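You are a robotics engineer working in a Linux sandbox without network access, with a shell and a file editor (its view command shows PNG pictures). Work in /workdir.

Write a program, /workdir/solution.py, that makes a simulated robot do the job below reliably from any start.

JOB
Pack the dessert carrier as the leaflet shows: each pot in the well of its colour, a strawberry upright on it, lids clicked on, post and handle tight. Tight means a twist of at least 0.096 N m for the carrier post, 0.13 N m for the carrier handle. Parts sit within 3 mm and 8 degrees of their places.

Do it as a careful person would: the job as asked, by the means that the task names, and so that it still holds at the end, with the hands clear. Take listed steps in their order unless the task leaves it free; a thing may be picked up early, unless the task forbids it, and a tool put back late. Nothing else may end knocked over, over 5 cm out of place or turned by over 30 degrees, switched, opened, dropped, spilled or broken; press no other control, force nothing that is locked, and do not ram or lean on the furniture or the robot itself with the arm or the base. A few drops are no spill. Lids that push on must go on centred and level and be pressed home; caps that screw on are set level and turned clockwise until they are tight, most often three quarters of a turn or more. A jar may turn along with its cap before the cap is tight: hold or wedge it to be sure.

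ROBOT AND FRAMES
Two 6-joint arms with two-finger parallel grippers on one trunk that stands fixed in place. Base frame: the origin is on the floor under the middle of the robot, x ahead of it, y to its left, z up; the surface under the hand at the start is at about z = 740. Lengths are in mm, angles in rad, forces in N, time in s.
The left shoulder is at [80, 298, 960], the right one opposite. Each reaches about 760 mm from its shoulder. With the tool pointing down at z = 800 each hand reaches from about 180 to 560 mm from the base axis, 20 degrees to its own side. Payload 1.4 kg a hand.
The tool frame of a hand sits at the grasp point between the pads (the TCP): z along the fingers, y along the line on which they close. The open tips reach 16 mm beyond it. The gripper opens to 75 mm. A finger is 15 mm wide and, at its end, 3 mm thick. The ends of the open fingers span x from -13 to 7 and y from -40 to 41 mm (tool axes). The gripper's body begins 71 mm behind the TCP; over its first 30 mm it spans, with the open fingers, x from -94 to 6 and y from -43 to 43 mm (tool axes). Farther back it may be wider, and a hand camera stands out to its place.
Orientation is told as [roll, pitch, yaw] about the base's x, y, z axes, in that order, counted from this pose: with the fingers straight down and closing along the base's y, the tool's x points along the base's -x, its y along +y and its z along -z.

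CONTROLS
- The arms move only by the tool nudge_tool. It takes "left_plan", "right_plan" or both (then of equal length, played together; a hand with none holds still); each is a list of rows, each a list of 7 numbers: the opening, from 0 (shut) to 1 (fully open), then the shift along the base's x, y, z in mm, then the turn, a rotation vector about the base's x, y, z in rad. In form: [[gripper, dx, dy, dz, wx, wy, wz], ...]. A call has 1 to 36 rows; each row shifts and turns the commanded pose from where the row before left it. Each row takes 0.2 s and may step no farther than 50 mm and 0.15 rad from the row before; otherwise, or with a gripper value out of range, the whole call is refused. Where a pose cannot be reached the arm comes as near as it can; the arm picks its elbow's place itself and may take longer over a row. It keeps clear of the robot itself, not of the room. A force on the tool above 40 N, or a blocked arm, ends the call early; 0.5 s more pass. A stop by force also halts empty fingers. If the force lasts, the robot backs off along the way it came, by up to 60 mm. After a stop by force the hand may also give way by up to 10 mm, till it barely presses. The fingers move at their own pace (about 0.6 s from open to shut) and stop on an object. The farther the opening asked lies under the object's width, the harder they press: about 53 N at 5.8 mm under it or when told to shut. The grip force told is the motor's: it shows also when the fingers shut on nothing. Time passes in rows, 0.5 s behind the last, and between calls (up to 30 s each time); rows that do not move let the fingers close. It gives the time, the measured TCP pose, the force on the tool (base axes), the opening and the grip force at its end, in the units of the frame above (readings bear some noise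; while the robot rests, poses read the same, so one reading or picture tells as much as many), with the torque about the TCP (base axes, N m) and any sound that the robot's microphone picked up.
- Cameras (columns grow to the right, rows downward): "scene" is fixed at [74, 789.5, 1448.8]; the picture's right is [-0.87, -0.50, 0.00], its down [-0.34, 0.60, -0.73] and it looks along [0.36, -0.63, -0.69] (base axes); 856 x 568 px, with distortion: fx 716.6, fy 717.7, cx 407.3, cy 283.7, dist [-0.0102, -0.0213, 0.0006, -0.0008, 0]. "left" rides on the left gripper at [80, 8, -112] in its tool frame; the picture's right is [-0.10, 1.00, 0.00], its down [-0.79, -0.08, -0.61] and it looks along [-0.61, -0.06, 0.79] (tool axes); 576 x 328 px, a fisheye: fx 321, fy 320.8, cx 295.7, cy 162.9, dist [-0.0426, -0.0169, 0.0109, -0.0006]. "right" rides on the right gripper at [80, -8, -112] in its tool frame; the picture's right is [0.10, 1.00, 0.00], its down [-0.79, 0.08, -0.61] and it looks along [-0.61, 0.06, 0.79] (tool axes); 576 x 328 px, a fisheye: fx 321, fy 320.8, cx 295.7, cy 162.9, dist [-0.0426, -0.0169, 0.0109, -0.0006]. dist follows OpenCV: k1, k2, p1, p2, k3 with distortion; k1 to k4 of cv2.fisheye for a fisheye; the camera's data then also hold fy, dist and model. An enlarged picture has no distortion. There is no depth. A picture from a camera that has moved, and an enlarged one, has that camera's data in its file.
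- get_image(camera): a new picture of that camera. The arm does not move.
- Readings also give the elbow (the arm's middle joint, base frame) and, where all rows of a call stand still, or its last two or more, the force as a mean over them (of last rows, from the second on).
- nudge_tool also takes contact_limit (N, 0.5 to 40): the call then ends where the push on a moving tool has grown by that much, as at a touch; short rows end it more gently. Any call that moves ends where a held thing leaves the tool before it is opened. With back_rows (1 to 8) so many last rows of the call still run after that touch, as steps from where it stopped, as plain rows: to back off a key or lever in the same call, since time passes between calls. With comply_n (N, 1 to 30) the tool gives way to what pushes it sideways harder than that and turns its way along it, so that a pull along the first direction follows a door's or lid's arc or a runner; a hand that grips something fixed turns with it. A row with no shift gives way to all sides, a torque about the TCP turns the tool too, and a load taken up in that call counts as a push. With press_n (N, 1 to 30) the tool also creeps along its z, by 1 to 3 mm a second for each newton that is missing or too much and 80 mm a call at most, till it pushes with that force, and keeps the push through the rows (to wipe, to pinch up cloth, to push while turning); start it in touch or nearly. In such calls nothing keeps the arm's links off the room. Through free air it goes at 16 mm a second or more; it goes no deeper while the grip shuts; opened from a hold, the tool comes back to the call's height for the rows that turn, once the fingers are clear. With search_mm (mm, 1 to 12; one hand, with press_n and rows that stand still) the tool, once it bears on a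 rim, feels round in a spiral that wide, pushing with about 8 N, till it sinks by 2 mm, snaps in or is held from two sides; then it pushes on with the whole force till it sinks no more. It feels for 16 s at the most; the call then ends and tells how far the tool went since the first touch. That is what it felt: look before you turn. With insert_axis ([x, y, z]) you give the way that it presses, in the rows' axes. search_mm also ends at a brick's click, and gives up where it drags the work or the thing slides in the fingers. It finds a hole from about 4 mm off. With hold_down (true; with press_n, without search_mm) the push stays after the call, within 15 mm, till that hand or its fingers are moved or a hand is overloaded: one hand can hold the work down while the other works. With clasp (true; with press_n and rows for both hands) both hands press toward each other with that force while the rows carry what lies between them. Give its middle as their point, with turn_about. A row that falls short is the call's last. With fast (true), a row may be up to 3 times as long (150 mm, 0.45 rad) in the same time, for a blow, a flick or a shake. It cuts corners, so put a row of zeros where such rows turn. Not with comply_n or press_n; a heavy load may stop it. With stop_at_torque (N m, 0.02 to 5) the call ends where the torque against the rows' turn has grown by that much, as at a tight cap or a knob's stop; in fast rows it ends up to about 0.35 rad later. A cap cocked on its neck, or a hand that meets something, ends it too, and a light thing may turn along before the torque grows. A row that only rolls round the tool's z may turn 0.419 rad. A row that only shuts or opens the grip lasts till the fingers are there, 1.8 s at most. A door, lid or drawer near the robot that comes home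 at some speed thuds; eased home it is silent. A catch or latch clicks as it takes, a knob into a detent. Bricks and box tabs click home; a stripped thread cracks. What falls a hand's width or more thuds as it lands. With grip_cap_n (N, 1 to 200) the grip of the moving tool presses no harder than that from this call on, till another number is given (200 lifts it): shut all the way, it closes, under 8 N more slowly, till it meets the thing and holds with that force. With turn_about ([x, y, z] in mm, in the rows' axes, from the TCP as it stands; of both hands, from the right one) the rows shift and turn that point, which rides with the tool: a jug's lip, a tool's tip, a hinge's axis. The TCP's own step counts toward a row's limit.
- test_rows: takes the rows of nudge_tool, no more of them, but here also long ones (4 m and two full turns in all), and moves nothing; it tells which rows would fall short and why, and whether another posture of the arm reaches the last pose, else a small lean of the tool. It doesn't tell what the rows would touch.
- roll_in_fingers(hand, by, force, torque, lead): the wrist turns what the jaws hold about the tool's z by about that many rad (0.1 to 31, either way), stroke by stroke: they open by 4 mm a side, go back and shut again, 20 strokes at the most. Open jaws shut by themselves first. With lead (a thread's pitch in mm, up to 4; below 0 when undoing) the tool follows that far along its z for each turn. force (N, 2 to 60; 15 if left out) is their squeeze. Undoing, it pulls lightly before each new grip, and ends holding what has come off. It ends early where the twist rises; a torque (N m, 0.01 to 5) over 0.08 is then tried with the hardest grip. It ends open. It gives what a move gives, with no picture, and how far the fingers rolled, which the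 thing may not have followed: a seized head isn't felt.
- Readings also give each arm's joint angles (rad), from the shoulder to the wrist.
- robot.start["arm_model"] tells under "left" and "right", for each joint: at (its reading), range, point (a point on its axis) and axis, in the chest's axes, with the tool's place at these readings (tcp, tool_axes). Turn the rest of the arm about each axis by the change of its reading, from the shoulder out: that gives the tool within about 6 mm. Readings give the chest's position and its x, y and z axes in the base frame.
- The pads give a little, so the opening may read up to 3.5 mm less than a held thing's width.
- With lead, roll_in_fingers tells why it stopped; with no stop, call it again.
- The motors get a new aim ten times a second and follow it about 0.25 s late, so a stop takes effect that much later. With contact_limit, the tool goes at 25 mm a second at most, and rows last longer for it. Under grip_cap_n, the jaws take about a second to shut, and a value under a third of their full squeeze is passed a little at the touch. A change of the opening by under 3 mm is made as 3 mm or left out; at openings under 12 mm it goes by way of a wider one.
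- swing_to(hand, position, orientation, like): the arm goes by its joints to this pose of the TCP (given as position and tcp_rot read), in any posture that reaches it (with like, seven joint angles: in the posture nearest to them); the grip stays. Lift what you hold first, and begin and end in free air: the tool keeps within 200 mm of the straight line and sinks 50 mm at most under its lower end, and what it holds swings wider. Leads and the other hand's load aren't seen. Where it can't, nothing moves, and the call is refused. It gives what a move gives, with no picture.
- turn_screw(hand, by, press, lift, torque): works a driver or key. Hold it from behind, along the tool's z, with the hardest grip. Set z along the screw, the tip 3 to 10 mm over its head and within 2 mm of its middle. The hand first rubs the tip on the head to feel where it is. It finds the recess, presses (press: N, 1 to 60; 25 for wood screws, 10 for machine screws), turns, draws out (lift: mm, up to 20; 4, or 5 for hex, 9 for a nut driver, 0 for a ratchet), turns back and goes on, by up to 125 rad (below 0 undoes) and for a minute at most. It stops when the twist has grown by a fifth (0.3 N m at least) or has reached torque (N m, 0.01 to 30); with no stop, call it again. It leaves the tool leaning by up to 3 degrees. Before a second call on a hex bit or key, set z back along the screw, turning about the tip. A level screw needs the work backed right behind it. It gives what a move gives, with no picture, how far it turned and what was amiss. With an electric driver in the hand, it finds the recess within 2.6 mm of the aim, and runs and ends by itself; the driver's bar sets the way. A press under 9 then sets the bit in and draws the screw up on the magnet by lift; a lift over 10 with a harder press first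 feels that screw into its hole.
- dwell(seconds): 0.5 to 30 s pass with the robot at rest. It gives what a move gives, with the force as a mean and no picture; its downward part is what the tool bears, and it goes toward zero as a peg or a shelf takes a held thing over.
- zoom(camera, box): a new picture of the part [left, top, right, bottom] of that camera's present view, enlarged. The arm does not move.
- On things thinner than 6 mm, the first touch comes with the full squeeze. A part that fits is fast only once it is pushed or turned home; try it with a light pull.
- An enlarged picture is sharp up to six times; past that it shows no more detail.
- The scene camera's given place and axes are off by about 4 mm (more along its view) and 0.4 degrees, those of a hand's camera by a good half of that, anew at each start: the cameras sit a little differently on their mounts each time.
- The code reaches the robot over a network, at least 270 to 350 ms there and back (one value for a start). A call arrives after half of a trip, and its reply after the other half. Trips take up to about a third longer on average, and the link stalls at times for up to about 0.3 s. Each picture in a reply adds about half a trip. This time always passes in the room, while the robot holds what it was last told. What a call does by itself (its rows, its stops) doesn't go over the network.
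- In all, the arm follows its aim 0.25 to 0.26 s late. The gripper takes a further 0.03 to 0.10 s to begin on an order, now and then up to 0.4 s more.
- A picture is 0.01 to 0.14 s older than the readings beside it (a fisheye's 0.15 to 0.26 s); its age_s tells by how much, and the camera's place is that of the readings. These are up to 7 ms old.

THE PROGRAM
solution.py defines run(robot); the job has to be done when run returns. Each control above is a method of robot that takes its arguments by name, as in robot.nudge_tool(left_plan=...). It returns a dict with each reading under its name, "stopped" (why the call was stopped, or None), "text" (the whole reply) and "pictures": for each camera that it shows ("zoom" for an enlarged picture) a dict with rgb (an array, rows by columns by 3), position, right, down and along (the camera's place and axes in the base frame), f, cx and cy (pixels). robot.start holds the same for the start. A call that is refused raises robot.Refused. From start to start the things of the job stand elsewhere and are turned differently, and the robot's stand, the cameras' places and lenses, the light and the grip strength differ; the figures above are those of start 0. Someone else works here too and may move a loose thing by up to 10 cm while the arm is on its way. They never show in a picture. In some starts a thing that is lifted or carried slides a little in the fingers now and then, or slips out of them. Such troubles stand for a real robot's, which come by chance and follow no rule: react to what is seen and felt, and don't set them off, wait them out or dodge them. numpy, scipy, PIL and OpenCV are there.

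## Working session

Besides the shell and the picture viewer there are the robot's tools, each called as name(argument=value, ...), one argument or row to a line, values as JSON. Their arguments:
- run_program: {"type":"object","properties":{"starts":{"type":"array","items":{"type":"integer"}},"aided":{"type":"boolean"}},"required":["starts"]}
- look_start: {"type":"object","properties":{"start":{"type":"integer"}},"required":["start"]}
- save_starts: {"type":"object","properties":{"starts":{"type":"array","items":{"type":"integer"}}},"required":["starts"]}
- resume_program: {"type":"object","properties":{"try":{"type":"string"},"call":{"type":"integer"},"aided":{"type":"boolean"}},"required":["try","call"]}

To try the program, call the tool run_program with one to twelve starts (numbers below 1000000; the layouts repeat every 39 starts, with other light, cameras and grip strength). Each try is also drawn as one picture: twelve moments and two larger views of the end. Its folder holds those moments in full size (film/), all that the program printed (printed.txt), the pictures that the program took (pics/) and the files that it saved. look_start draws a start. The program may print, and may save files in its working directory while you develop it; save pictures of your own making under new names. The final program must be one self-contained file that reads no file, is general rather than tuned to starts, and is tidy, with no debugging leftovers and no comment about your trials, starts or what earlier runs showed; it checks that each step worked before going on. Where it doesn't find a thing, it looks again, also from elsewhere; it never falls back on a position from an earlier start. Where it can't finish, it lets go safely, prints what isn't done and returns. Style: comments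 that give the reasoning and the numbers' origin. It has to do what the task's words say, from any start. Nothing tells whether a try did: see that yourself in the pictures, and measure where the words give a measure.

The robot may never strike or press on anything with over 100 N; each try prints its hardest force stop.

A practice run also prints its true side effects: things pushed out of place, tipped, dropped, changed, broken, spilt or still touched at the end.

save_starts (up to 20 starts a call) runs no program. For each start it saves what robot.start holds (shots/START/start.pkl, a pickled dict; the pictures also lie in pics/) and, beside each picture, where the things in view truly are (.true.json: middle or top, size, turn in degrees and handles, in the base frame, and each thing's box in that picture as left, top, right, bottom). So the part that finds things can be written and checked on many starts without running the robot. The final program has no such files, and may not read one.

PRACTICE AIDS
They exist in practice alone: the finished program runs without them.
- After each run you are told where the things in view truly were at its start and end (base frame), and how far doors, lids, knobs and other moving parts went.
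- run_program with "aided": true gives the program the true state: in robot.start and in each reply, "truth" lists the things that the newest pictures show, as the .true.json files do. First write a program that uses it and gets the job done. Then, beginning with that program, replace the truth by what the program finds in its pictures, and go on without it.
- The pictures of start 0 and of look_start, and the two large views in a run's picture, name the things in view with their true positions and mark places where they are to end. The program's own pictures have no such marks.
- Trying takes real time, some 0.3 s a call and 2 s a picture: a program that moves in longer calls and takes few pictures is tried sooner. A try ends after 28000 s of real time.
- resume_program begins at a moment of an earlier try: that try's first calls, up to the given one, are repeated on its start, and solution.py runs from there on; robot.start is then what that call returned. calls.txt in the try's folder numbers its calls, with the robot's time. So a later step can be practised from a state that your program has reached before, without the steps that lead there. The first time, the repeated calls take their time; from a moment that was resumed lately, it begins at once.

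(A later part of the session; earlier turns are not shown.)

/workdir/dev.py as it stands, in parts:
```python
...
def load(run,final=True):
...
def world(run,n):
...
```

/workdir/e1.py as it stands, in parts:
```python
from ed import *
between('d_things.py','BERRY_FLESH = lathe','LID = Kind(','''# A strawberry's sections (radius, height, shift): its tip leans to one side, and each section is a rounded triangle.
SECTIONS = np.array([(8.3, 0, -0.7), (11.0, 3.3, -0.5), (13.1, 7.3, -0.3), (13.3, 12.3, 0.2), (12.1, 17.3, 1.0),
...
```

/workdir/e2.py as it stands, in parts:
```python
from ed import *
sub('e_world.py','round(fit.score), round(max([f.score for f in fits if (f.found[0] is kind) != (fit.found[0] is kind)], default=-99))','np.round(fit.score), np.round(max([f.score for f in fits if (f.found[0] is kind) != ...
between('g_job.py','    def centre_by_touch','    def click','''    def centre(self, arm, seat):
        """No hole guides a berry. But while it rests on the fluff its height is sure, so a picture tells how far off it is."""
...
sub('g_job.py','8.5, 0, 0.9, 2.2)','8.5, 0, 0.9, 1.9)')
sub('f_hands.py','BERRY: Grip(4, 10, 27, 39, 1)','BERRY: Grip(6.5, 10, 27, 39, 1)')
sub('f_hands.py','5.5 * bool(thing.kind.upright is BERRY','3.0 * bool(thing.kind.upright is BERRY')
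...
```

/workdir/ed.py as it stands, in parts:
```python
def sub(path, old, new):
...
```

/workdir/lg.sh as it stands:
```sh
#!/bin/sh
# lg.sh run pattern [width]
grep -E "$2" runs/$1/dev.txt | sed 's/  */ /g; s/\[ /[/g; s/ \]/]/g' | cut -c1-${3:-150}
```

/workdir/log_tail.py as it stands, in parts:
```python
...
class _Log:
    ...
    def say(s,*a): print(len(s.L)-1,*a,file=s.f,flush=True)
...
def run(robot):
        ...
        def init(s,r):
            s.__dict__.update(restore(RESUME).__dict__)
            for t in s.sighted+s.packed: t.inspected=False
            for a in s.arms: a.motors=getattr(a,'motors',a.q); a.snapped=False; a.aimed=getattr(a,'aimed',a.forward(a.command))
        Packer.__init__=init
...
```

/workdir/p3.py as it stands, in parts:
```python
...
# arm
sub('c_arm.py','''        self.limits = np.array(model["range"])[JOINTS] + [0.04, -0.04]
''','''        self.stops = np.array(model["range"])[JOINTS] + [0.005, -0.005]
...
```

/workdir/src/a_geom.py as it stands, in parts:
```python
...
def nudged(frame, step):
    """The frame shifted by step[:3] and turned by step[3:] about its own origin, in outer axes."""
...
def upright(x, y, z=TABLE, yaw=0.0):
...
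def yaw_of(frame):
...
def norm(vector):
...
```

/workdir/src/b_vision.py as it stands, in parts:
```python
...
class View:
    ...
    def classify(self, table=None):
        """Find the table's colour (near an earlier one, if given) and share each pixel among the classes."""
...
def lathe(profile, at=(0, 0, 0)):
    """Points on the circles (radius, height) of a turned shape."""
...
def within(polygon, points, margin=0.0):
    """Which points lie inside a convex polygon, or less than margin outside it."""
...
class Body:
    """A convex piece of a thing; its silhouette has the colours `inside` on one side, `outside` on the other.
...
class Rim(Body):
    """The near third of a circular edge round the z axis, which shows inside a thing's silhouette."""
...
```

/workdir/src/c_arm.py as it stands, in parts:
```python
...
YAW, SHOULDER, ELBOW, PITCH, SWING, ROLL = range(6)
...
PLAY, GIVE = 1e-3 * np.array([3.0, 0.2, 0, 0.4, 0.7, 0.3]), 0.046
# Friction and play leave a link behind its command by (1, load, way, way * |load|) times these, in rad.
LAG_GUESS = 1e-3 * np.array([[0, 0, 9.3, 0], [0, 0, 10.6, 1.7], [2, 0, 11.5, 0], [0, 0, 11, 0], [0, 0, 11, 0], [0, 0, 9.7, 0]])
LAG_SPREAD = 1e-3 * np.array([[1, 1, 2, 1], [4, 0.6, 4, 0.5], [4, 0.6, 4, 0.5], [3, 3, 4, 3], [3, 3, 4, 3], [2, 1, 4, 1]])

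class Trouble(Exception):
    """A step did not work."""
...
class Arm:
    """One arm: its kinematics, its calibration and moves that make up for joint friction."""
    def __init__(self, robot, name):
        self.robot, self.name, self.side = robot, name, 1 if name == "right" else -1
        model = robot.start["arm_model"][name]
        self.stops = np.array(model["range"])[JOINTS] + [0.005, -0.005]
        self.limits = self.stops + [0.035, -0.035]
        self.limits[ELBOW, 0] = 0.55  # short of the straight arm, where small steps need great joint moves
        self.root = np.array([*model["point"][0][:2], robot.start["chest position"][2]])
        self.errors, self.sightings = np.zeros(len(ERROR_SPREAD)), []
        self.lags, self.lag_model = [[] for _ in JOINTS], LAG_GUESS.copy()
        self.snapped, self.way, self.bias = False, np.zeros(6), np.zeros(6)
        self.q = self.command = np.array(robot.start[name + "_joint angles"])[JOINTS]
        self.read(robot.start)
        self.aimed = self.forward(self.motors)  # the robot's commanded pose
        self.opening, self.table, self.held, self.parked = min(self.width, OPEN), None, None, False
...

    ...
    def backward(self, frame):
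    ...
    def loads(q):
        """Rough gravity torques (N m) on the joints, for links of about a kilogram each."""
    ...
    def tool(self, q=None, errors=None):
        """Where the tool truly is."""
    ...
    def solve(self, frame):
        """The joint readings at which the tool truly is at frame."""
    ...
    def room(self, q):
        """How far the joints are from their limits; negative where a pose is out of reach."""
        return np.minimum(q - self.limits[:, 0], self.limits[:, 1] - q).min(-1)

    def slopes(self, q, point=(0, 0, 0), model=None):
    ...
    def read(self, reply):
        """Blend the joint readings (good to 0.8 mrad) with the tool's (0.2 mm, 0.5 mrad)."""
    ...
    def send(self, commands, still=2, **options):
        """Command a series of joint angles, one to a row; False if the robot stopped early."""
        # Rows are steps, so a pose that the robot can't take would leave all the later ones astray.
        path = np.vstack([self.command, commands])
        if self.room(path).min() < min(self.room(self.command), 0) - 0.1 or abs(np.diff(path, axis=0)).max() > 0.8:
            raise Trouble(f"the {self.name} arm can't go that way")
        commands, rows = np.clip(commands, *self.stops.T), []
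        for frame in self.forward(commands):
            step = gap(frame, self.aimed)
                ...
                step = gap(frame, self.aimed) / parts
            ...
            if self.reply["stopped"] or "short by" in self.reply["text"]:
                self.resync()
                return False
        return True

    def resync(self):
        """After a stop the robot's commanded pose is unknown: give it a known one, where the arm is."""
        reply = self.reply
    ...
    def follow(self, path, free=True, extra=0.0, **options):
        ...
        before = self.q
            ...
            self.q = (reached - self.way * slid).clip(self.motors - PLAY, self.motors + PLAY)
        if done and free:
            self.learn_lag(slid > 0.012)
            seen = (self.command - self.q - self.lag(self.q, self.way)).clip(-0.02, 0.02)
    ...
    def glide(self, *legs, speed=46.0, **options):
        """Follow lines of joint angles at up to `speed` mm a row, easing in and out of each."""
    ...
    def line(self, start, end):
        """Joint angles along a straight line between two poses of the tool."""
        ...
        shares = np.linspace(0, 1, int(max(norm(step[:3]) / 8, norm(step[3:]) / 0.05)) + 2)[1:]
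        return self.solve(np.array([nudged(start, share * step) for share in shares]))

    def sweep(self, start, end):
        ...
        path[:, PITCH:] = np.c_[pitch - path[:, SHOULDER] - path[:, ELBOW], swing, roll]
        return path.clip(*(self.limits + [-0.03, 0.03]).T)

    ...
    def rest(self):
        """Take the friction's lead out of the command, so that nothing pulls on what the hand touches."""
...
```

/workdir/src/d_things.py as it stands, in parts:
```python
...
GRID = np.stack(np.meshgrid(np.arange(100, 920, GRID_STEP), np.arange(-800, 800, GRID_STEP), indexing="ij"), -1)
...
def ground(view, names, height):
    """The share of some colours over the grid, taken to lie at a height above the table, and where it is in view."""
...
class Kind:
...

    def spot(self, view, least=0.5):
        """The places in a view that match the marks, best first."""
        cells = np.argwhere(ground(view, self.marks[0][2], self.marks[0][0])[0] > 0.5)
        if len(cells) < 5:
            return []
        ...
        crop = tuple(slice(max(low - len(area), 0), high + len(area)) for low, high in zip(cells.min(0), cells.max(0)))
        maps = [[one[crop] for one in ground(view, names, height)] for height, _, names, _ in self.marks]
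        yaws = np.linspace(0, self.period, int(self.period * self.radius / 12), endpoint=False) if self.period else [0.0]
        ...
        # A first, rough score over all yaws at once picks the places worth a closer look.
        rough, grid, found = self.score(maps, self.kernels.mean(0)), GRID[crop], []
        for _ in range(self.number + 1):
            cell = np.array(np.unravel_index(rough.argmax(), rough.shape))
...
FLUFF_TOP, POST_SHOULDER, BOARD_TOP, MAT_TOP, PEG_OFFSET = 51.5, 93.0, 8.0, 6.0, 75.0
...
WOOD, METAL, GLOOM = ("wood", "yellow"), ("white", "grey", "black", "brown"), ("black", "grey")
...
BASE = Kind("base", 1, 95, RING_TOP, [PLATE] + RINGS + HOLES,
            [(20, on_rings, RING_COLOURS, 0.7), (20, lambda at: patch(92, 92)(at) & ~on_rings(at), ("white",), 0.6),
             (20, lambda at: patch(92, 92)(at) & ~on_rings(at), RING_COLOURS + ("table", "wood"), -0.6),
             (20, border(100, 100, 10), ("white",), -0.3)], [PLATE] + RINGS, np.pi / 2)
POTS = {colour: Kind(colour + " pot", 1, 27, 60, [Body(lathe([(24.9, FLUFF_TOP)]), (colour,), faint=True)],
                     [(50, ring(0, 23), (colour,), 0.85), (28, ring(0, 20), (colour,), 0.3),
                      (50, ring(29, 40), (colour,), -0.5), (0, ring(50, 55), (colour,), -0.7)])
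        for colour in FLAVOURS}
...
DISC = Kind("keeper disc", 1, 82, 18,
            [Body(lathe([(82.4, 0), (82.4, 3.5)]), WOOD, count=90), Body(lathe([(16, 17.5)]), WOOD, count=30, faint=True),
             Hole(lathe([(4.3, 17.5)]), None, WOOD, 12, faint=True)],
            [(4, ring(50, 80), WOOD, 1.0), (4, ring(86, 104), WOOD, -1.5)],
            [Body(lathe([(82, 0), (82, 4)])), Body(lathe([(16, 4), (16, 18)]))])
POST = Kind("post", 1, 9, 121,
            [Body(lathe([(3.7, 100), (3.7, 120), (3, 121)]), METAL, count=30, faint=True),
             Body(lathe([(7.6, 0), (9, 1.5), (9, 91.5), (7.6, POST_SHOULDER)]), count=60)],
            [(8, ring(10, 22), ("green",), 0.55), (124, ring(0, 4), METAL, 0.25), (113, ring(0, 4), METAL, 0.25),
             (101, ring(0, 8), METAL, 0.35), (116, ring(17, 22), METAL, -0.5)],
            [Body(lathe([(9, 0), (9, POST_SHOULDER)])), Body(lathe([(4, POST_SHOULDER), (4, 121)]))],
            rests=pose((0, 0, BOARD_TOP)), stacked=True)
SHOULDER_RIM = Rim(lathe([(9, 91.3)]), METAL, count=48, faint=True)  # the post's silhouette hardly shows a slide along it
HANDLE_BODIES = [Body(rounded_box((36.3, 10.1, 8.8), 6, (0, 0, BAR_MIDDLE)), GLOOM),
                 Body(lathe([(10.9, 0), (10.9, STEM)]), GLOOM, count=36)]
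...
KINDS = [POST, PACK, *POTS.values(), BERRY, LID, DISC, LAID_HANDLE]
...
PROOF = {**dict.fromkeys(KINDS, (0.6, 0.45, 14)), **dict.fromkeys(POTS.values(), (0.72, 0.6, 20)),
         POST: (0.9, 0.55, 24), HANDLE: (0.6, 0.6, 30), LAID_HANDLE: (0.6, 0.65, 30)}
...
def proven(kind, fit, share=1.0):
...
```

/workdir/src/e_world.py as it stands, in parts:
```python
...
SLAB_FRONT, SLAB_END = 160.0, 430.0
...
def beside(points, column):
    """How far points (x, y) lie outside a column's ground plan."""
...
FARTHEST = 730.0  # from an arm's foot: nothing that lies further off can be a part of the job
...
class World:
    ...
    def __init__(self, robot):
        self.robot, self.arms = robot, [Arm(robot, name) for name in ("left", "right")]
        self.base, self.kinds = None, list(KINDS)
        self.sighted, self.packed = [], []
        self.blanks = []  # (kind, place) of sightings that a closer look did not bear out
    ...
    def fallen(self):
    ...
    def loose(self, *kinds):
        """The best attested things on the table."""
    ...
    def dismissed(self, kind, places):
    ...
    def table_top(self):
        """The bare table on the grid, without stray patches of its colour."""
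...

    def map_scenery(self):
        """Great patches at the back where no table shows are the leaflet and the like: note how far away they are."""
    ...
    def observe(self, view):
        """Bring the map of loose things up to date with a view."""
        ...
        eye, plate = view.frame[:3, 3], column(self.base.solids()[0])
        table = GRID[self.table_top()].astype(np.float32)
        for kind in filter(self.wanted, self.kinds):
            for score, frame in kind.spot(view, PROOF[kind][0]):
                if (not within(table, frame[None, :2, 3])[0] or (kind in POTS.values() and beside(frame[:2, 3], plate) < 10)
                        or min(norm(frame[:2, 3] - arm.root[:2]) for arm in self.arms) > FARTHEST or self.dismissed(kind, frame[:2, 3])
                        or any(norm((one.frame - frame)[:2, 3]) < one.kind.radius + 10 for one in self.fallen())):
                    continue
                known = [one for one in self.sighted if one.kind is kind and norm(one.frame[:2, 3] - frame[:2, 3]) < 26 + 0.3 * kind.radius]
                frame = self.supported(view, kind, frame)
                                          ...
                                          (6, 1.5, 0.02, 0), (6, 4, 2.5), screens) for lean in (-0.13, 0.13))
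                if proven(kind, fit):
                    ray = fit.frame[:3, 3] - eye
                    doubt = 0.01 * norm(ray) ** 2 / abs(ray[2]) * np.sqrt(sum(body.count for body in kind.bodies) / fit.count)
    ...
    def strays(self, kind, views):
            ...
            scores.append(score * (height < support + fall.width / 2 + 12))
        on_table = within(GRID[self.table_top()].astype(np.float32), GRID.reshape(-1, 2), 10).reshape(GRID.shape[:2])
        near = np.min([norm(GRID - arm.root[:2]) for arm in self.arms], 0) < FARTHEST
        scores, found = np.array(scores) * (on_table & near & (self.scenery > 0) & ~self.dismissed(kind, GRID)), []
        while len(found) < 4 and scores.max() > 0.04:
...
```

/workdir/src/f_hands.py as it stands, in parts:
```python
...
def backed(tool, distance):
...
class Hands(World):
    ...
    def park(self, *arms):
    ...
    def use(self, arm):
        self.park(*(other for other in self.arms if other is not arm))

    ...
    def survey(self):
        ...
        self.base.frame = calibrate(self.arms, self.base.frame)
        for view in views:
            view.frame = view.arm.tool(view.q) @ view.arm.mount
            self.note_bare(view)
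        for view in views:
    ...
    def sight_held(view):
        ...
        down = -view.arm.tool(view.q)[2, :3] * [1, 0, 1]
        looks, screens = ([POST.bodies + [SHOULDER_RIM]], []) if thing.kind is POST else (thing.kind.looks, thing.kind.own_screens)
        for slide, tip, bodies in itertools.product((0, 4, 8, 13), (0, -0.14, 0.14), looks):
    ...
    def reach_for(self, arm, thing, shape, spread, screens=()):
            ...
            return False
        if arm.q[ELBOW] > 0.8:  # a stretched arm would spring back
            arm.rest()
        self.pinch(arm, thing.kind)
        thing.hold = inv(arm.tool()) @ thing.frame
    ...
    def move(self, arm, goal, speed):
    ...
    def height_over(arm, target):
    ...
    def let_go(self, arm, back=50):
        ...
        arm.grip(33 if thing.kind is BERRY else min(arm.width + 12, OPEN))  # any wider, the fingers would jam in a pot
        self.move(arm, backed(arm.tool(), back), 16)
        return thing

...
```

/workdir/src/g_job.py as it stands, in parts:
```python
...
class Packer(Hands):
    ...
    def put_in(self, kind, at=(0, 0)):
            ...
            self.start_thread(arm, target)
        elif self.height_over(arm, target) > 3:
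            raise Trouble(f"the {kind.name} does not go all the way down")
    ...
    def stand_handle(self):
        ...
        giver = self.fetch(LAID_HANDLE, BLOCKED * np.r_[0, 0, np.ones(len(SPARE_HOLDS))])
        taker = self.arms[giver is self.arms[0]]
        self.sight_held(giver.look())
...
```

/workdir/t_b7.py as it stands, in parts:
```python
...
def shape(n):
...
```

```bash
cd /workdir && cp -r src src_bak31 && cat > t_e6.py <<'E'
exec(open('dev.py').read())
np.set_printoptions(precision=1,suppress=True,linewidth=200)
D=pickle.load(open('lagdata.pkl','rb'))
q,way,lag=(np.array([d[k] for d in D]) for k in (3,4,5)); load=Arm.loads(q); lag=lag*(1+GIVE)+way*PLAY
for k in range(6):
    m=(way[:,k]!=0)&(abs(lag[:,k])<0.07); A=np.c_[np.ones(m.sum()),load[m,k],way[m,k],way[m,k]*abs(load[m,k])]
    x=least_squares(lambda x:A@x-lag[m,k]*1e3,np.zeros(4),loss='cauchy',f_scale=5).x
    per=[]
    for run,name in sorted({d[:2] for d in D}):
        mm=np.array([d[:2]==(run,name) for d in D])[m]
        if mm.sum()>80: per.append(np.linalg.solve(A[mm].T@A[mm]+np.eye(4)*2,A[mm].T@(lag[m,k][mm]*1e3-A[mm]@x).clip(-12,12)))
    print(k,x,'between-run sd',np.std(per,0) if per else '')
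L=pickle.load(open('runs/031_start208/log.pkl','rb')); print(np.array(L[0][2]['arm_model']['left']['range']).tolist(),np.array(L[0][2]['arm_model']['right']['range']).tolist())
E
python3 t_e6.py; cat ed.py; cat t_c11.py t_c12.py
```

```text
0 [-0.4 -7.7  9.   0. ] between-run sd [0.6 0.  0.9 0. ]
1 [-1.2 -0.3  4.   2.2] between-run sd [2.1 0.2 1.7 0.2]
2 [-4.   0.3  9.1  1. ] between-run sd [2.3 0.5 2.  0.4]
3 [-0.8 -2.3  9.   7.4] between-run sd [0.9 2.6 1.2 1.8]
4 [ 0.1  8.5 10.7 13.1] between-run sd [1.5 2.1 1.3 2.1]
5 [ 0.4 -4.7 11.4  0. ] between-run sd [1.3 0.  1.3 0. ]
[[-2.58309, 3.01942], [-1.53589, 2.05949], [0.0, 0.0], [0.03491, 3.05433], [-1.53589, 1.53589], [0.03491, 3.10669], [-2.05949, 2.05949]] [[-2.58309, 3.01942], [-1.53589, 2.05949], [0.0, 0.0], [0.03491, 3.05433], [-1.53589, 1.53589], [0.03491, 3.10669], [-2.05949, 2.05949]]
def sub(path, old, new):
    path='/workdir/src/'+path if not path.startswith('/') else path
    s=open(path).read()
    assert s.count(old)==1, (path, s.count(old), old)
    open(path,'w').write(s.replace(old,new))
def between(path, a, b, new):
    path='/workdir/src/'+path if not path.startswith('/') else path
    s=open(path).read(); i=s.index(a); j=s.index(b,i) if b else len(s)
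    open(path,'w').write(s[:i]+new+s[j:])
exec(open('dev.py').read())
V,tr=load('031_start21'); W=world('031_start21',48)
S=[v for v in V if 'survey' in v.tag or 'hover post' in v.tag]; P=np.array([190,-232,751.])
ims=[]; table=GRID[W.table_top()].astype(np.float32); print(table.min(0),within(table,np.array([[179,-231],[169,-226],[173,-230.]])))
for v in S:
    uv=v.project(P)
    if v.visible(uv):
        v.classify(v.tab); best=max((locate(v,LAID_HANDLE,upright(179,-231,yaw=y),(6,1.5,.005,.1),(6,4,2.5)) for y in (1.47,1.57,1.67)),key=lambda f:f.score)
        area=around(1.45*36+28); 
        print(v.tag,v.arm.name,round(best.support,2),best.count,best.frame[:2,3],yaw_of(best.frame))
        ims+=[crop(v,P,45,4,draw(best,4)),crop(v,P,45,4,cv2.resize(classimg(v),None,fx=4,fy=4,interpolation=0))]
sheet(ims,4)
exec(open('dev.py').read())
pts=hand_points(36)
for deg in (91,100,104,107,112,120,126):
    k=tilted(BERRY,deg); print(deg,'h',round(k.height,1),'mid',round(apply(k.lying,UP*12)[2],1),GRIPS[k][:2]); c=righting_costs(k); print(c.T)
k=tilted(BERRY,105)
for lean in (-0.7,-0.6,-0.5,-0.4,-0.33,-0.2,0.8,0.9,1.0,1.1,1.2,1.3,1.4):
    t=grasp(GRIPS[k],0,lean); P=apply(t,pts); j=P[:,2].argmin(); print(lean,P[j,2].round(1),pts[j], 'cam z',apply(t,[88,0,-122])[2].round(0))
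```

```bash
cd /workdir && cat > p1.py <<'E'
from ed import *
f='c_arm.py'
sub(f,"LAG_GUESS = 1e-3 * np.array([[0, 0, 9.3, 0], [0, 0, 10.6, 1.7], [2, 0, 11.5, 0], [0, 0, 11, 0], [0, 0, 11, 0], [0, 0, 9.7, 0]])\nLAG_SPREAD = 1e-3 * np.array([[1, 1, 2, 1], [4, 0.6, 4, 0.5], [4, 0.6, 4, 0.5], [3, 3, 4, 3], [3, 3, 4, 3], [2, 1, 4, 1]])",
"""LAG_GUESS = 1e-3 * np.array([[0, 0, 9, 0], [-1, -0.3, 4, 2.2], [-4, 0.3, 9, 1], [-1, -2.3, 9, 7.4], [0, 8.5, 10.7, 13], [0, 0, 11.4, 0]])
LAG_SPREAD = 1e-3 * np.array([[1, 1, 2, 1], [3, 0.4, 3, 0.4], [3, 0.5, 3, 0.5], [2, 3, 3, 3], [2, 3, 3, 3], [2, 1, 3, 1]])""")
sub(f,"""        self.limits = self.stops + [0.035, -0.035]
        self.limits[ELBOW, 0] = 0.55  # short of the straight arm, where small steps need great joint moves
""","""        self.stops[ELBOW, 0] = 0.5  # short of the straight arm, where small steps need great joint moves
        self.limits = self.stops + [0.035, -0.035]
""")
sub(f,"""        self.snapped, self.way, self.bias = False""","""        self.partner, self.snapped, self.way, self.bias = None, False""")
sub(f,'''        """How far the joints are from their limits; negative where a pose is out of reach."""
        return np.minimum(q - self.limits[:, 0], self.limits[:, 1] - q).min(-1)
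''','''        """How far the joints, as read and as they truly stand, are from their limits; negative where a pose is out of reach."""
        both = np.stack([q, self.backward(self.tool(q))])
        return np.minimum(both - self.limits[:, 0], self.limits[:, 1] - both).min((0, -1))

    def inside(self, q):
        """The nearest joint angles within the stops; an arm that is too straight is drawn in along its length."""
        for _ in range(5):
            true = self.backward(self.tool(q))
            over = (true.clip(*self.stops.T) - true) / 2
            over = np.where(over == 0, q.clip(*self.stops.T) - q, over)
            q = q + over + over[..., [ELBOW]] * [0, -0.5, 0, -0.5, 0, 0]
        return q.clip(*self.stops.T)
''')
sub(f,"""        # Rows are steps, so a pose that the robot can't take would leave all the later ones astray.
        path = np.vstack([self.command, commands])
        if self.room(path).min() < min(self.room(self.command), 0) - 0.1 or abs(np.diff(path, axis=0)).max() > 0.8:
            raise Trouble(f"the {self.name} arm can't go that way")
        commands, rows = np.clip(commands, *self.stops.T), []
""","""        # Rows are steps, so a pose that the robot can't take would leave all the later ones astray.
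        commands, rows = self.inside(np.array(commands)), []
        if abs(np.diff(np.vstack([self.command, commands]), axis=0)).max() > 0.8:
            raise Trouble(f"the {self.name} arm can't go that way")
""")
sub(f,"""                self.resync()
                return False
        return True

    def resync(self):
        \"\"\"After a stop the robot's commanded pose is unknown: give it a known one, where the arm is.\"\"\"""","""                self.resync()
                self.partner.resync()
                return False
        return True

    def resync(self):
        \"\"\"After a stop the robot's commanded poses, of both hands, are unknown: give it a known one, where the arm is.\"\"\"""")
sub(f,"""        if done and free:
            self.learn_lag""","""        if done and free and abs(self.command - self.q - self.lag(self.q, self.way)).max() > 0.09:
            say("ASTRAY", self.name, self.q, (self.command - self.q) * 1e3)  # DEV
            self.resync()
        elif done and free:
            self.learn_lag""")
sub(f,"""        return self.solve(np.array([nudged(start, share * step) for share in shares]))""","""        return self.inside(self.solve(np.array([nudged(start, share * step) for share in shares])))""")
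sub(f,"""        return path.clip(*(self.limits + [-0.03, 0.03]).T)""","""        return self.inside(path)""")
sub('e_world.py',"""        self.base, self.kinds = None, list(KINDS)
""","""        self.arms[0].partner, self.arms[1].partner = self.arms[::-1]
        self.base, self.kinds = None, list(KINDS)
""")
f='f_hands.py'
sub(f,"""        if arm.q[ELBOW] > 0.8:  # a stretched arm would spring back
            arm.rest()
""","""        arm.rest()
""")
sub(f,"""        self.park(*(other for other in self.arms if other is not arm))""","""        self.park(arm.partner)""")
sub('g_job.py',"taker = self.arms[giver is self.arms[0]]","taker = giver.partner")
sub('/workdir/log_tail.py',"for a in s.arms: a.motors","s.arms[0].partner,s.arms[1].partner=s.arms[::-1]\n            for a in s.arms: a.motors")
E
python3 p1.py && grep -n "partner" src/*.py | head -20
```

```text
src/c_arm.py:62:        self.partner, self.snapped, self.way, self.bias = None, False, np.zeros(6), np.zeros(6)
src/c_arm.py:180:                self.partner.resync()
src/e_world.py:103:        self.arms[0].partner, self.arms[1].partner = self.arms[::-1]
src/f_hands.py:193:        self.park(arm.partner)
src/g_job.py:297:        taker = giver.partner
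```

```bash
cd /workdir && cat > p2.py <<'E'
from ed import *
f='d_things.py'
sub(f,'''    def spot(self, view, least=0.5):
        """The places in a view that match the marks, best first."""
        cells = np.argwhere(ground(view, self.marks[0][2], self.marks[0][0])[0] > 0.5)
''','''    def spot(self, view, least, where=np.ones(GRID.shape[:2], bool), level=0.0):
        """The places on a part of the grid where a view matches the marks, best first; `level` is the underside's height."""
        cells = np.argwhere(where & (ground(view, self.marks[0][2], level + self.marks[0][0])[0] > 0.5))
''')
sub(f,"for one in ground(view, names, height)] for height","for one in ground(view, names, level + height)] for height")
sub(f,"rough, grid, found = self.score(maps, self.kernels.mean(0)), GRID[crop], []\n        for _ in range(self.number + 1):","rough, grid, found = self.score(maps, self.kernels.mean(0)) * where[crop], GRID[crop], []\n        for _ in range(self.number + 2):")
f='e_world.py'
sub(f,'''        table = GRID[self.table_top()].astype(np.float32)
        for kind in filter(self.wanted, self.kinds):
            for score, frame in kind.spot(view, PROOF[kind][0]):
                if (not within(table, frame[None, :2, 3])[0] or (kind in POTS.values() and beside(frame[:2, 3], plate) < 10)
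                        or min(norm(frame[:2, 3] - arm.root[:2]) for arm in self.arms) > FARTHEST or self.dismissed(kind, frame[:2, 3])
                        or any(norm((one.frame - frame)[:2, 3]) < one.kind.radius + 10 for one in self.fallen())):
                    continue
''','''        free = self.workspace(0)
        for one in self.fallen():
            free &= norm(GRID - one.frame[:2, 3]) > one.kind.radius + 10
        for kind in filter(self.wanted, self.kinds):
            where = free & ~self.dismissed(kind, GRID) & (beside(GRID, plate) > 10 if kind in POTS.values() else True)
            for score, frame in kind.spot(view, PROOF[kind][0], where):
''')
sub(f,"                if proven(kind, fit):\n                    ray","                if proven(kind, fit, 0.8 if frame[0, 3] < SLAB_FRONT + 40 else 1):  # the slab's shadow blurs outlines\n                    ray")
sub(f,'''    def map_scenery(self):''','''    def workspace(self, margin):
        """The part of the grid where the things of the job can be: within the table's outline, and not too far off."""
        on_table = within(GRID[self.table_top()].astype(np.float32), GRID.reshape(-1, 2), margin).reshape(GRID.shape[:2])
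        return on_table & (np.min([norm(GRID - arm.root[:2]) for arm in self.arms], 0) < FARTHEST)

    def map_scenery(self):''')
sub(f,'''        on_table = within(GRID[self.table_top()].astype(np.float32), GRID.reshape(-1, 2), 10).reshape(GRID.shape[:2])
        near = np.min([norm(GRID - arm.root[:2]) for arm in self.arms], 0) < FARTHEST
        scores, found = np.array(scores) * (on_table & near & (self.scenery > 0)''','''        scores, found = np.array(scores) * (self.workspace(10) & (self.scenery > 0)''')
f='f_hands.py'
sub(f,'''        for view in views:
            for frame in [before] + [frame for _, frame in BASE.spot(view, 0.3)[:1]]:
''','''        disc = next((thing for thing in self.packed if thing.kind is DISC), None)
        for view in views:
            guesses = [before] + [frame for _, frame in BASE.spot(view, 0.3)[:1]]
            if disc:  # it hides the base's rings, but tells where its middle is
                guesses += [upright(*frame[:2, 3], yaw=yaw_of(before) + turn) for turn in np.arange(-0.6, 0.7, 0.3)
                            for _, frame in DISC.spot(view, PROOF[DISC][0], level=disc.seat[2, 3])[:1]]
            for frame in guesses:
''')
sub(f,"""        self.move(arm, backed(arm.tool(), back), 16)
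        return thing""","""        arm.glide(arm.line(arm.tool(), backed(arm.tool(), back)), speed=16)
        return thing""")
sub('g_job.py',"elif self.height_over(arm, target) > 3:","elif self.height_over(arm, target) > 5.5:  # a part that has tipped in the fingers reads high")
E
python3 p2.py; grep -n "def within" -A10 src/*.py; grep -n "\.spot(" src/*.py | cut -c1-150; grep -n "class Rim" -B2 -A22 src/b_vision.py; grep -n "def classify" -A48 src/b_vision.py
```

```text
src/b_vision.py:135:def within(polygon, points, margin=0.0):
src/b_vision.py-136-    """Which points lie inside a convex polygon, or less than margin outside it."""
src/b_vision.py-137-    hull = cv2.convexHull(polygon)[:, 0]
src/b_vision.py-138-    edge = np.roll(hull, -1, axis=0) - hull
src/b_vision.py-139-    normal = np.c_[edge[:, 1], -edge[:, 0]] / np.maximum(norm(edge), 1e-9)[:, None]
src/b_vision.py-140-    return ((points @ normal.T - (hull * normal).sum(1)) < margin).all(1)
src/b_vision.py-141-
src/b_vision.py-142-
src/b_vision.py-143-class Body:
src/b_vision.py-144-    """A convex piece of a thing; its silhouette has the colours `inside` on one side, `outside` on the other.
src/b_vision.py-145-
src/e_world.py:244:            for score, frame in kind.spot(view, PROOF[kind][0], where):
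src/f_hands.py:265:            guesses = [frame for _, frame in BASE.spot(view, 0.4)] + ([self.base.frame] if self.base else [])
src/f_hands.py:361:            guesses = [before] + [frame for _, frame in BASE.spot(view, 0.3)[:1]]
src/f_hands.py:364:                            for _, frame in DISC.spot(view, PROOF[DISC][0], level=disc.seat[2, 3])[:1]]
185-
186-
187:class Rim(Body):
188-    """The near third of a circular edge round the z axis, which shows inside a thing's silhouette."""
189-
190-    def outline(self, eye):
191-        points, steps = super().outline(eye)
192-        near = points[:, :2] @ eye[:2] > 0.5 * norm(eye[:2]) * norm(points[:, :2])
193-        return points[near], steps[near]
194-
195-
196-def find_edges(view, uv, normal, body, reach):
197-    """Along each outward normal: the offset of the step between the body's colours, and how clear it is."""
198-    pace = 0.5 if reach < 10 else 1.0
199-    side = int(round(2.0 / pace))
200-    offsets = np.arange(-reach - 3, reach + 3 + pace / 2, pace)
201-    line = uv[:, None] + normal[:, None] * offsets[None, :, None]
202-    along = normal[:, None, ::-1] * [-1, 1]
203-    lines = np.stack([line - along, line, line + along])
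204-    colours = view.colours(lines).mean(0)
205-    if body.inside or body.outside:
206-        inner = view.share(body.inside, lines).mean(0) if body.inside else None
207-        outer = view.share(body.outside, lines).mean(0) if body.outside else None
208-        inner, outer = 1 - outer if inner is None else inner, 1 - inner if outer is None else outer
209-        if body.faint:
69:    def classify(self, table=None):
70-        """Find the table's colour (near an earlier one, if given) and share each pixel among the classes."""
71-        smooth = cv2.GaussianBlur(self.rgb.astype(np.float32), (0, 0), 0.6)
72-        few = smooth[::3, ::3][self.hidden[::3, ::3] == 0]
73-        if table is None:  # the table is the commonest colour that is bluer than it is red
74-            blue = few[(few[:, 2] > 1.06 * few[:, 0]) & (few[:, 2] < 1.8 * few[:, 0]) & (few[:, 1] > few[:, 0])
75-                       & (few[:, 1] > 60)]
76-            table = np.median(blue if len(blue) > 50 else few, axis=0)
77-        for spread in (0.08, 0.05):
78-            u, v, level = log_colour(few, table)
79-            same = few[(np.hypot(u, v) < spread) & (abs(level) < 0.5)]
80-            if len(same) > 400:
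81-                same = same[same[:, 1] >= np.percentile(same[:, 1], 25)]  # without the shadows
82-                table = np.median(same, axis=0)
83-        self.table, colour = table, log_colour(smooth, table).astype(np.float32)
84-        scores = {}
85-        for name, kinds in PALETTE.items():
86-            best = np.full(self.hidden.shape, 1e3, np.float32)
87-            for u, v, low, high, spread in kinds:
88-                shades = [(u, v, low, high)]
89-                for level in np.arange(high, low, -0.1):  # bright shades are clipped in overexposed pictures
90-                    rgb = (table + DARK) * np.exp(np.array([u, 0, v]) - (u + v) / 3 + level) - DARK
91-                    if rgb.max() > 255 and (rgb.min() < 215 or name in ("table", "white")):
92-                        clipped = log_colour(np.minimum(rgb, 255), table)
93-                        shades.append((*clipped, clipped[2]))
94-                for a, b, low, high in np.float32(shades):
95-                    hue = ((colour[0] - a) ** 2 + (colour[1] - b) ** 2) / np.float32(spread ** 2)
96-                    best = np.minimum(best, hue + 100 * (colour[2] - colour[2].clip(low, high)) ** 2)
97-            scores[name] = 1 / (1 + best / 4) ** 4
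98-        total = sum(scores.values()) + 1e-4
99-        self.classes = {name: (255 * score / total).astype(np.uint8) for name, score in scores.items()}
100-        return self
101-
102-    def share(self, names, uv):
103-        """How far the colour at some pixels is one of the named ones, from 0 to 1."""
104-        image, maps = sum(self.classes[name] for name in names), uv.reshape(-1, *uv.shape[-2:]).astype(np.float32)
105-        return cv2.remap(image, maps, None, cv2.INTER_LINEAR).reshape(uv.shape[:-1]) / np.float32(255)
106-
107-
108-# ------------------------------------------------------------------ outlines
109-
110-RING = np.linspace(0, 2 * np.pi, 72, endpoint=False)
111-
112-
113-def lathe(profile, at=(0, 0, 0)):
114-    """Points on the circles (radius, height) of a turned shape."""
115-    return np.vstack([np.c_[r * np.cos(RING), r * np.sin(RING), np.full(len(RING), z)] for r, z in profile]) + at
116-
117-
```

```bash
cd /workdir && cat > p3.py <<'E'
from ed import *
f='d_things.py'
sub(f,"""SHOULDER_RIM = Rim(lathe([(9, 91.3)]), METAL, count=48, faint=True)  # the post's silhouette hardly shows a slide along it
""","""# In the hand: the post's silhouette hardly shows a slide along it, and dark fluff glints grey from so near.
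HELD_LOOKS = {POST: POST.bodies + [Rim(lathe([(9, 91.3)]), METAL, count=48, faint=True)],
              POTS["brown"]: [Body(lathe([(24.9, FLUFF_TOP)]), ("brown", *GLOOM), faint=True)]}
""")
sub('f_hands.py',"([POST.bodies + [SHOULDER_RIM]], []) if thing.kind is POST else","([HELD_LOOKS[thing.kind]], []) if thing.kind in HELD_LOOKS else")
E
python3 p3.py; sed -n 1,41p dev.py | cut -c1-260
```

```text
import glob,pickle,time,json,os,sys
exec(''.join(open(f).read() for f in sorted(glob.glob('/workdir/src/*.py'))))
np.set_printoptions(linewidth=200,suppress=True,precision=2)
COL=dict(table=(170,140,110),white=(255,255,255),black=(0,0,0),grey=(110,110,110),yellow=(0,255,255),pink=(200,150,255),purple=(200,0,160),brown=(20,60,120),red=(0,0,255),blue=(255,60,0),wood=(90,170,210),green=(80,200,80),floor=(0,120,255))
def classimg(v): return sum(v.classes[k][...,None]*np.array(c) /255 for k,c in COL.items()).astype(np.uint8)
def big(v,z=2): return cv2.resize(v.picture['rgb'][...,::-1].copy(),None,fx=z,fy=z,interpolation=cv2.INTER_CUBIC)
def dots(im,uv,z,col,r=12):
    for a in uv:
        if np.isfinite(a).all() and abs(a).max()<5000: cv2.circle(im,tuple(int(t) for t in((a+.5)*z-.5)*16),r,col,-1,cv2.LINE_AA,4)
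def draw(f,z=2,k=0,im=None):
    v,fr=f.place(f.x)[k][:2]; im=big(v,z) if im is None else im
    for i,P,uv,n,c in f.seen:
        if i==k: dots(im,uv,z,(0,0,255),14); dots(im,v.pixels(apply(fr,P)),z,(0,255,0))
    return im
def sheet(ims,cols,path='/workdir/v/a.png'):
    h=max(i.shape[0] for i in ims); w=max(i.shape[1] for i in ims); ims=[np.pad(i,((0,h-i.shape[0]),(0,w-i.shape[1]),(0,0))) for i in ims]
    ims+=[ims[0]*0]*(-len(ims)%cols); cv2.imwrite(path,np.vstack([np.hstack(ims[i:i+cols]) for i in range(0,len(ims),cols)]))
class Still:
    class Refused(Exception): pass
    def __init__(s,st): s.start=st
    def get_image(s,camera): return s.start
def start(s): return pickle.load(open(f'/workdir/shots/{s}/start.pkl','rb'))
DEG=np.array([1,1,1,57.3,57.3,57.3])
def unp(p):
    f=open(p,'rb'); K=[]
    while True:
        try: K.append(pickle.load(f))
        except Exception: return K[0] if K and isinstance(K[0],list) else K
def load(run,final=True):
    K=unp(f'/workdir/runs/{run}/keep.pkl'); st=pickle.load(open(f'/workdir/runs/{run}/log.pkl','rb'))[0][2]
    tr=[k for k in K if k[0]=='truth']; arms={h:Arm(Still(st),h) for h in('left','right')}; V=[]
    for k in K:
        if k[0]=='truth': continue
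        tag,h,p,q,w,M,e,tab=k[:8]; a=arms[h]; a.mount=M; a.errors=tr[0][3][h=='right'] if tr else e
        v=View(p,a.tool(q)@M); v.arm,v.q,v.opening,v.tag,v.tab,v.more=a,q,w,tag,tab,k[8:]; a.mask(v); V.append(v)
    return V,(tr[0] if tr else None)
def crop(v,P,r=70,z=3,im=None):
    u=v.project(np.array(P)).astype(int); im=big(v,z) if im is None else im; im=np.pad(im,((r*z*2,)*2,(r*z*2,)*2,(0,0))); u=u.clip(0,[575,327])
    return im[(u[1]+r)*z:(u[1]+3*r)*z,(u[0]+r)*z:(u[0]+3*r)*z]
def tagxy(v): return eval(v.tag[v.tag.index('['):])
```

```bash
cd /workdir && cat > t_e7.py <<'E'
exec(open('dev.py').read())
import re
for run in sys.argv[1:]:
    V,tr=load(run); n=min(int(re.findall(r'ck_(\d+)',p)[0]) for p in glob.glob(f'runs/{run}/ck_*.pkl')); W=world(run,n)
    old=[(t.kind.name,t.frame[:2,3].copy()) for t in W.loose()]
    S=[v for v in V if 'survey' in v.tag]; W.sighted=[]; t0=time.process_time()
    for v in S: v.classify(v.tab); v.arm.held=None; W.observe(v)
    new=[(t.kind.name,t.frame[:2,3].copy()) for t in W.loose()]
    same=lambda a,B: any(a[0]==b[0] and norm(a[1]-b[1])<8 for b in B)
    print(run,len(old),len(new),'all',len(W.sighted),'lost',[a for a in old if not same(a,new)],'gained',[a for a in new if not same(a,old)],'extra',[(t.kind.name[:5],*map(int,t.frame[:2,3]),round(t.trust,1)) for t in W.sighted if t not in W.loose()],round(time.process_time()-t0),flush=True)
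E
(python3 t_e7.py 031_start{21,1,14,195,198,207,208,212,34,5} > o1.txt 2>&1 &) ; python3 t_e7.py 030_start{11,16,18,4,7} 029_start{25,26,28,30,38} > o2.txt 2>&1; sleep 20; cat o1.txt o2.txt
```

```text
031_start21 15 16 all 16 lost [] gained [('handle', array([ 172.53, -234.39]))] extra [] 13
Traceback (most recent call last):
  File "/workdir/t_e7.py", line 7, in <module>
    for v in S: v.classify(v.tab); v.arm.held=None; W.observe(v)
                                                    ~~~~~~~~~^^^
  File "<string>", line 1247, in observe
  File "<string>", line 1182, in dismissed
AttributeError: 'Packer' object has no attribute 'blanks'
```

```bash
cd /workdir && sed -i 's/W.sighted=\[\]; t0/W.sighted=[]; W.blanks=[]; t0/' t_e7.py; sleep 100; cat o1.txt;  python3 t_e7.py 030_start{11,16,18,4,7} 029_start{25,26,28,30,38} > o2.txt 2>&1; cat o1.txt o2.txt
```

```text
031_start21 15 16 all 16 lost [] gained [('handle', array([ 172.53, -234.39]))] extra [] 13
031_start1 16 16 all 19 lost [] gained [] extra [('straw', 706, 519, 1.0), ('yello', 477, 257, 0.5), ('purpl', 494, 73, 0.6)] 14
031_start14 16 16 all 16 lost [] gained [] extra [] 13
031_start195 16 16 all 18 lost [] gained [] extra [('pink ', 613, 307, 2.0), ('yello', 526, 357, 0.4)] 14
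031_start198 16 16 all 19 lost [] gained [] extra [('straw', 758, 513, 2.0), ('purpl', 557, 315, 1.0), ('pink ', 311, 156, 1.0)] 13
031_start207 16 16 all 16 lost [] gained [] extra [] 14
031_start208 16 16 all 18 lost [] gained [] extra [('purpl', 496, 384, 0.6), ('straw', 753, 462, 1.0)] 13
031_start212 16 16 all 17 lost [] gained [] extra [('purpl', 606, 148, 0.4)] 14
031_start34 16 16 all 17 lost [] gained [] extra [('yello', 618, 246, 1.5)] 14
031_start5 16 16 all 18 lost [] gained [] extra [('straw', 659, 508, 1.0), ('yello', 377, 241, 1.0)] 14
031_start21 15 16 all 16 lost [] gained [('handle', array([ 172.53, -234.39]))] extra [] 13
031_start1 16 16 all 19 lost [] gained [] extra [('straw', 706, 519, 1.0), ('yello', 477, 257, 0.5), ('purpl', 494, 73, 0.6)] 14
031_start14 16 16 all 16 lost [] gained [] extra [] 13
031_start195 16 16 all 18 lost [] gained [] extra [('pink ', 613, 307, 2.0), ('yello', 526, 357, 0.4)] 14
031_start198 16 16 all 19 lost [] gained [] extra [('straw', 758, 513, 2.0), ('purpl', 557, 315, 1.0), ('pink ', 311, 156, 1.0)] 13
031_start207 16 16 all 16 lost [] gained [] extra [] 14
031_start208 16 16 all 18 lost [] gained [] extra [('purpl', 496, 384, 0.6), ('straw', 753, 462, 1.0)] 13
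031_start212 16 16 all 17 lost [] gained [] extra [('purpl', 606, 148, 0.4)] 14
031_start34 16 16 all 17 lost [] gained [] extra [('yello', 618, 246, 1.5)] 14
031_start5 16 16 all 18 lost [] gained [] extra [('straw', 659, 508, 1.0), ('yello', 377, 241, 1.0)] 14
030_start11 16 16 all 17 lost [] gained [] extra [('straw', 757, 515, 1.0)] 14
030_start16 16 16 all 18 lost [] gained [] extra [('pink ', 545, 409, 1.4), ('handl', 395, -402, 1.0)] 14
030_start18 16 16 all 19 lost [] gained [] extra [('purpl', 614, 165, 2.0), ('yello', 589, 267, 0.2), ('yello', 614, 212, 1.0)] 14
030_start4 16 16 all 17 lost [] gained [] extra [('purpl', 607, 346, 2.0)] 14
030_start7 16 16 all 18 lost [] gained [] extra [('pink ', 368, 199, 2.0), ('yello', 545, 186, 1.0)] 14
029_start25 16 16 all 18 lost [] gained [] extra [('yello', 619, 404, 2.0), ('purpl', 620, 251, 1.6)] 14
029_start26 16 16 all 17 lost [] gained [] extra [('purpl', 564, 380, 1.2)] 14
029_start28 16 16 all 16 lost [] gained [] extra [] 14
029_start30 16 16 all 17 lost [] gained [] extra [('yello', 612, 353, 2.0)] 14
029_start38 16 16 all 17 lost [] gained [] extra [('yello', 547, -74, 0.4)] 14
```

```bash
cd /workdir && python3 t_c12.py; ./lg.sh 031_start5 'righted|anyway|place |TROUBLE|plan straw' 150 | sed -n 1,60p
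```

```text
91 h 26.6 mid 13.3 (np.float64(4.803210067511191), 8)
[[ 2.   2.5 20.  20.  20.  20.  20.  20.  20.  20.  20.  20. ]
 [20.  20.  20.  20.  20.  20.   2.5  1.5  1.   0.5  0.   0. ]]
100 h 26.9 mid 13.2 (np.float64(4.650037568362446), 8)
[[ 2.5 20.  20.  20.  20.  20.  20.  20.  20.  20.  20.  25. ]
 [20.  20.  20.  20.  20.  20.  20.   2.5  2.   1.5  1.   0.5]]
104 h 26.9 mid 13.0 (np.float64(4.522764334617795), 8)
[[20.  20.  20.  20.  20.  20.  20.  20.  20.  20.  25.  25. ]
 [20.  20.  20.  20.  20.  20.  20.  20.   2.5  2.   1.5  1. ]]
107 h 27.0 mid 13.1 (np.float64(4.620857582183234), 8)
[[20.  20.  20.  20.  20.  20.  20.  20.  20.  25.  25.  25. ]
 [20.  20.  20.  20.  20.  20.  20.  20.   2.5  2.   1.5  1. ]]
112 h 27.1 mid 13.2 (np.float64(4.72113831751385), 8)
[[20.  20.  20.  20.  20.  20.  20.  20.  25.  25.  25.  25. ]
 [20.  20.  20.  20.  20.  20.  20.  20.  20.   2.5  2.   1.5]]
120 h 27.7 mid 13.8 (np.float64(5.320061658979718), 8)
[[20.  20.  20.  20.  20.  20.  20.  25.  25.  25.  25.  25. ]
 [25.  20.  20.  20.  20.  20.  20.  20.  20.  20.  20.   2.5]]
126 h 28.4 mid 14.4 (np.float64(5.870581509926964), 8)
[[20 20 20 20 20 20 25 25 25 25 25 25]
 [25 20 20 20 20 20 20 20 20 20 20 20]]
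-0.7 -3.4 [-95.  18. -50.] cam z 170.0
-0.6 4.6 [-4.6  18.15 15.7 ] cam z 170.0
-0.5 4.6 [-4.6  18.15 15.7 ] cam z 170.0
-0.4 4.6 [-4.6  18.15 15.7 ] cam z 167.0
-0.33 4.6 [-4.6  18.15 15.7 ] cam z 165.0
-0.2 4.6 [-4.6  18.15 15.7 ] cam z 158.0
0.8 4.6 [ 6.9  18.15 15.7 ] cam z 42.0
0.9 4.6 [ 6.9  18.15 15.7 ] cam z 27.0
1.0 -3.6 [ 104.97  -13.   -122.  ] cam z 11.0
1.1 -20.4 [ 104.97  -13.   -122.  ] cam z -5.0
1.2 -36.9 [ 104.97  -13.   -122.  ] cam z -21.0
1.3 -53.1 [ 104.97  -13.   -122.  ] cam z -37.0
1.4 -68.7 [ 104.97  -13.   -122.  ] cam z -52.0
218 anyway yellow pot [348. 200. 838.] (np.float64(0.12), 17, array([0.06, 0.11, -0.99]), array([353.36, 207.22, 793.37]), np.float64(-28.0), np.int64
310 anyway strawberry [376. 396. 748.] (np.float64(1.0), 120, array([-0.02, -0.02, 1.]), array([376.18, 395.91, 740.]), np.float64(83.0), np.float64(5
316 anyway strawberry [480. 384. 748.] (np.float64(1.0), 120, array([0. , -0.02, 1.]), array([480.26, 382.31, 740.]), np.float64(83.0), np.float64(65.
316 plan strawberry [480.26 382.31 740.] 0.7 0 0.0 9
336 plan strawberry [376.18 395.91 740.] 0.7 0 0.13 14
361 anyway strawberry [296. 312. 748.] (np.float64(0.99), 79, array([0.83, -0.28, -0.48]), array([294.61, 314.6 , 740.]), np.float64(52.0), np.float64
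361 plan strawberry [294.61 314.6 740.] 20.1 0 0.13 0
372 righted 20 [0.98 0. -0.17]
372 place strawberry 5.0 15 [336. 560.]
386 anyway strawberry [340. 560. 757.] (np.float64(1.0), 120, array([0.97, 0.05, -0.24]), array([337.2, 560.2, 740.]), np.float64(80.0), np.float64(47
386 plan strawberry [337.2 560.2 740.] 20.2 0 0.26 0
398 righted 20 [0.98 0. -0.17]
398 place strawberry 4.0 11 [336. 560.]
412 anyway strawberry [336. 560. 757.] (np.float64(1.0), 120, array([0.01, 0.96, -0.28]), array([336.07, 558.46, 740.]), np.float64(79.0), np.float64(
412 plan strawberry [336.07 558.46 740.] 20.2 0 0.26 0
428 righted 20 [0.98 0. -0.17]
428 place strawberry 4.0 11 [336. 560.]
442 anyway strawberry [336. 560. 757.] (np.float64(1.0), 120, array([0.02, 0.96, -0.28]), array([335.17, 558.94, 740.]), np.float64(80.0), np.float64(
442 plan strawberry [335.17 558.94 740.] 20.2 0 0.26 0
457 righted 20 [0.98 0. -0.17]
457 place strawberry 4.1 13 [300. 552.]
471 anyway strawberry [304. 556. 748.] (np.float64(0.99), 119, array([0.02, 0.96, -0.29]), array([300.86, 553.09, 740.]), np.float64(79.0), np.float64
471 plan strawberry [300.86 553.09 740.] 20.2 0 0.26 0
482 righted 20 [0.98 0. -0.17]
482 place strawberry 3.8 10 [308. 544.]
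496 anyway strawberry [308. 548. 757.] (np.float64(0.95), 114, array([-0. , 0.86, -0.51]), array([308.91, 548.48, 740.]), np.float64(75.0), np.float64
496 plan strawberry [308.91 548.48 740.] 20.1 0 0.26 0
507 righted 20 [0.98 0. -0.17]
507 place strawberry 3.9 11 [292. 560.]
515 TROUBLE the fallen strawberry could not be stood up
550 anyway strawberry [176. 96. 748.] (np.float64(1.0), 40, array([0.05, 0.03, 1.]), array([177.62, 96.93, 740.]), np.float64(27.0), np.float64(20.0))
550 plan strawberry [177.62 96.93 740.] 5.8 0 -0.33 33
609 anyway strawberry [292. 560. 757.] (np.float64(1.0), 120, array([-0.11, 0.96, -0.27]), array([291.59, 558.51, 740.]), np.float64(79.0), np.float64
609 plan strawberry [291.59 558.51 740.] 20.2 0 0.26 0
621 righted 20 [0.98 0. -0.17]
621 place strawberry 4.1 12 [300. 552.]
635 anyway strawberry [300. 556. 757.] (np.float64(0.98), 117, array([-0.04, 0.85, -0.52]), array([300.87, 556.8 , 740.]), np.float64(78.0), np.float6
635 plan strawberry [300.87 556.8 740.] 20.1 0 0.26 0
646 righted 20 [0.98 0. -0.17]
646 place strawberry 4.1 12 [308. 544.]
660 anyway strawberry [308. 544. 757.] (np.float64(1.0), 120, array([0.02, 0.96, -0.28]), array([309.02, 544.29, 740.]), np.float64(80.0), np.float64(
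660 plan strawberry [309.02 544.29 740.] 20.2 0 0.26 0
675 righted 20 [0.98 0. -0.17]
675 place strawberry 5.0 16 [296. 556.]
689 anyway strawberry [300. 564. 748.] (np.float64(0.98), 117, array([-0.02, 0.86, -0.52]), array([297.08, 561.13, 740.]), np.float64(78.0), np.float6
689 plan strawberry [297.08 561.13 740.] 20.1 0 0.26 0
706 righted 20 [0.98 0. -0.17]
706 place strawberry 4.3 12 [304. 548.]
720 anyway strawberry [304. 552. 757.] (np.float64(0.99), 119, array([-0. , 0.95, -0.32]), array([304.87, 549.65, 740.]), np.float64(79.0), np.float64
720 plan strawberry [304.87 549.65 740.] 20.2 0 0.26 0
731 righted 20 [0.98 0. -0.17]
731 place strawberry 4.4 13 [288. 560.]
746 anyway strawberry [288. 568. 757.] (np.float64(0.97), 116, array([-0.01, 0.84, -0.55]), array([288.56, 567.94, 740.]), np.float64(78.0), np.float6
746 plan strawberry [288.56 567.94 740.] 20.1 0 0.26 0
760 righted 20 [0.98 0. -0.17]
760 place strawberry 4.2 12 [276. 572.]
768 TROUBLE the fallen strawberry could not be stood up
833 anyway strawberry [276. 576. 757.] (np.float64(0.99), 119, array([-0.09, 0.95, -0.31]), array([276.73, 573.75, 740.]), np.float64(79.0), np.float6
833 plan strawberry [276.73 573.75 740.] 20.2 0 0.26 0
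845 righted 20 [0.98 0. -0.17]
```

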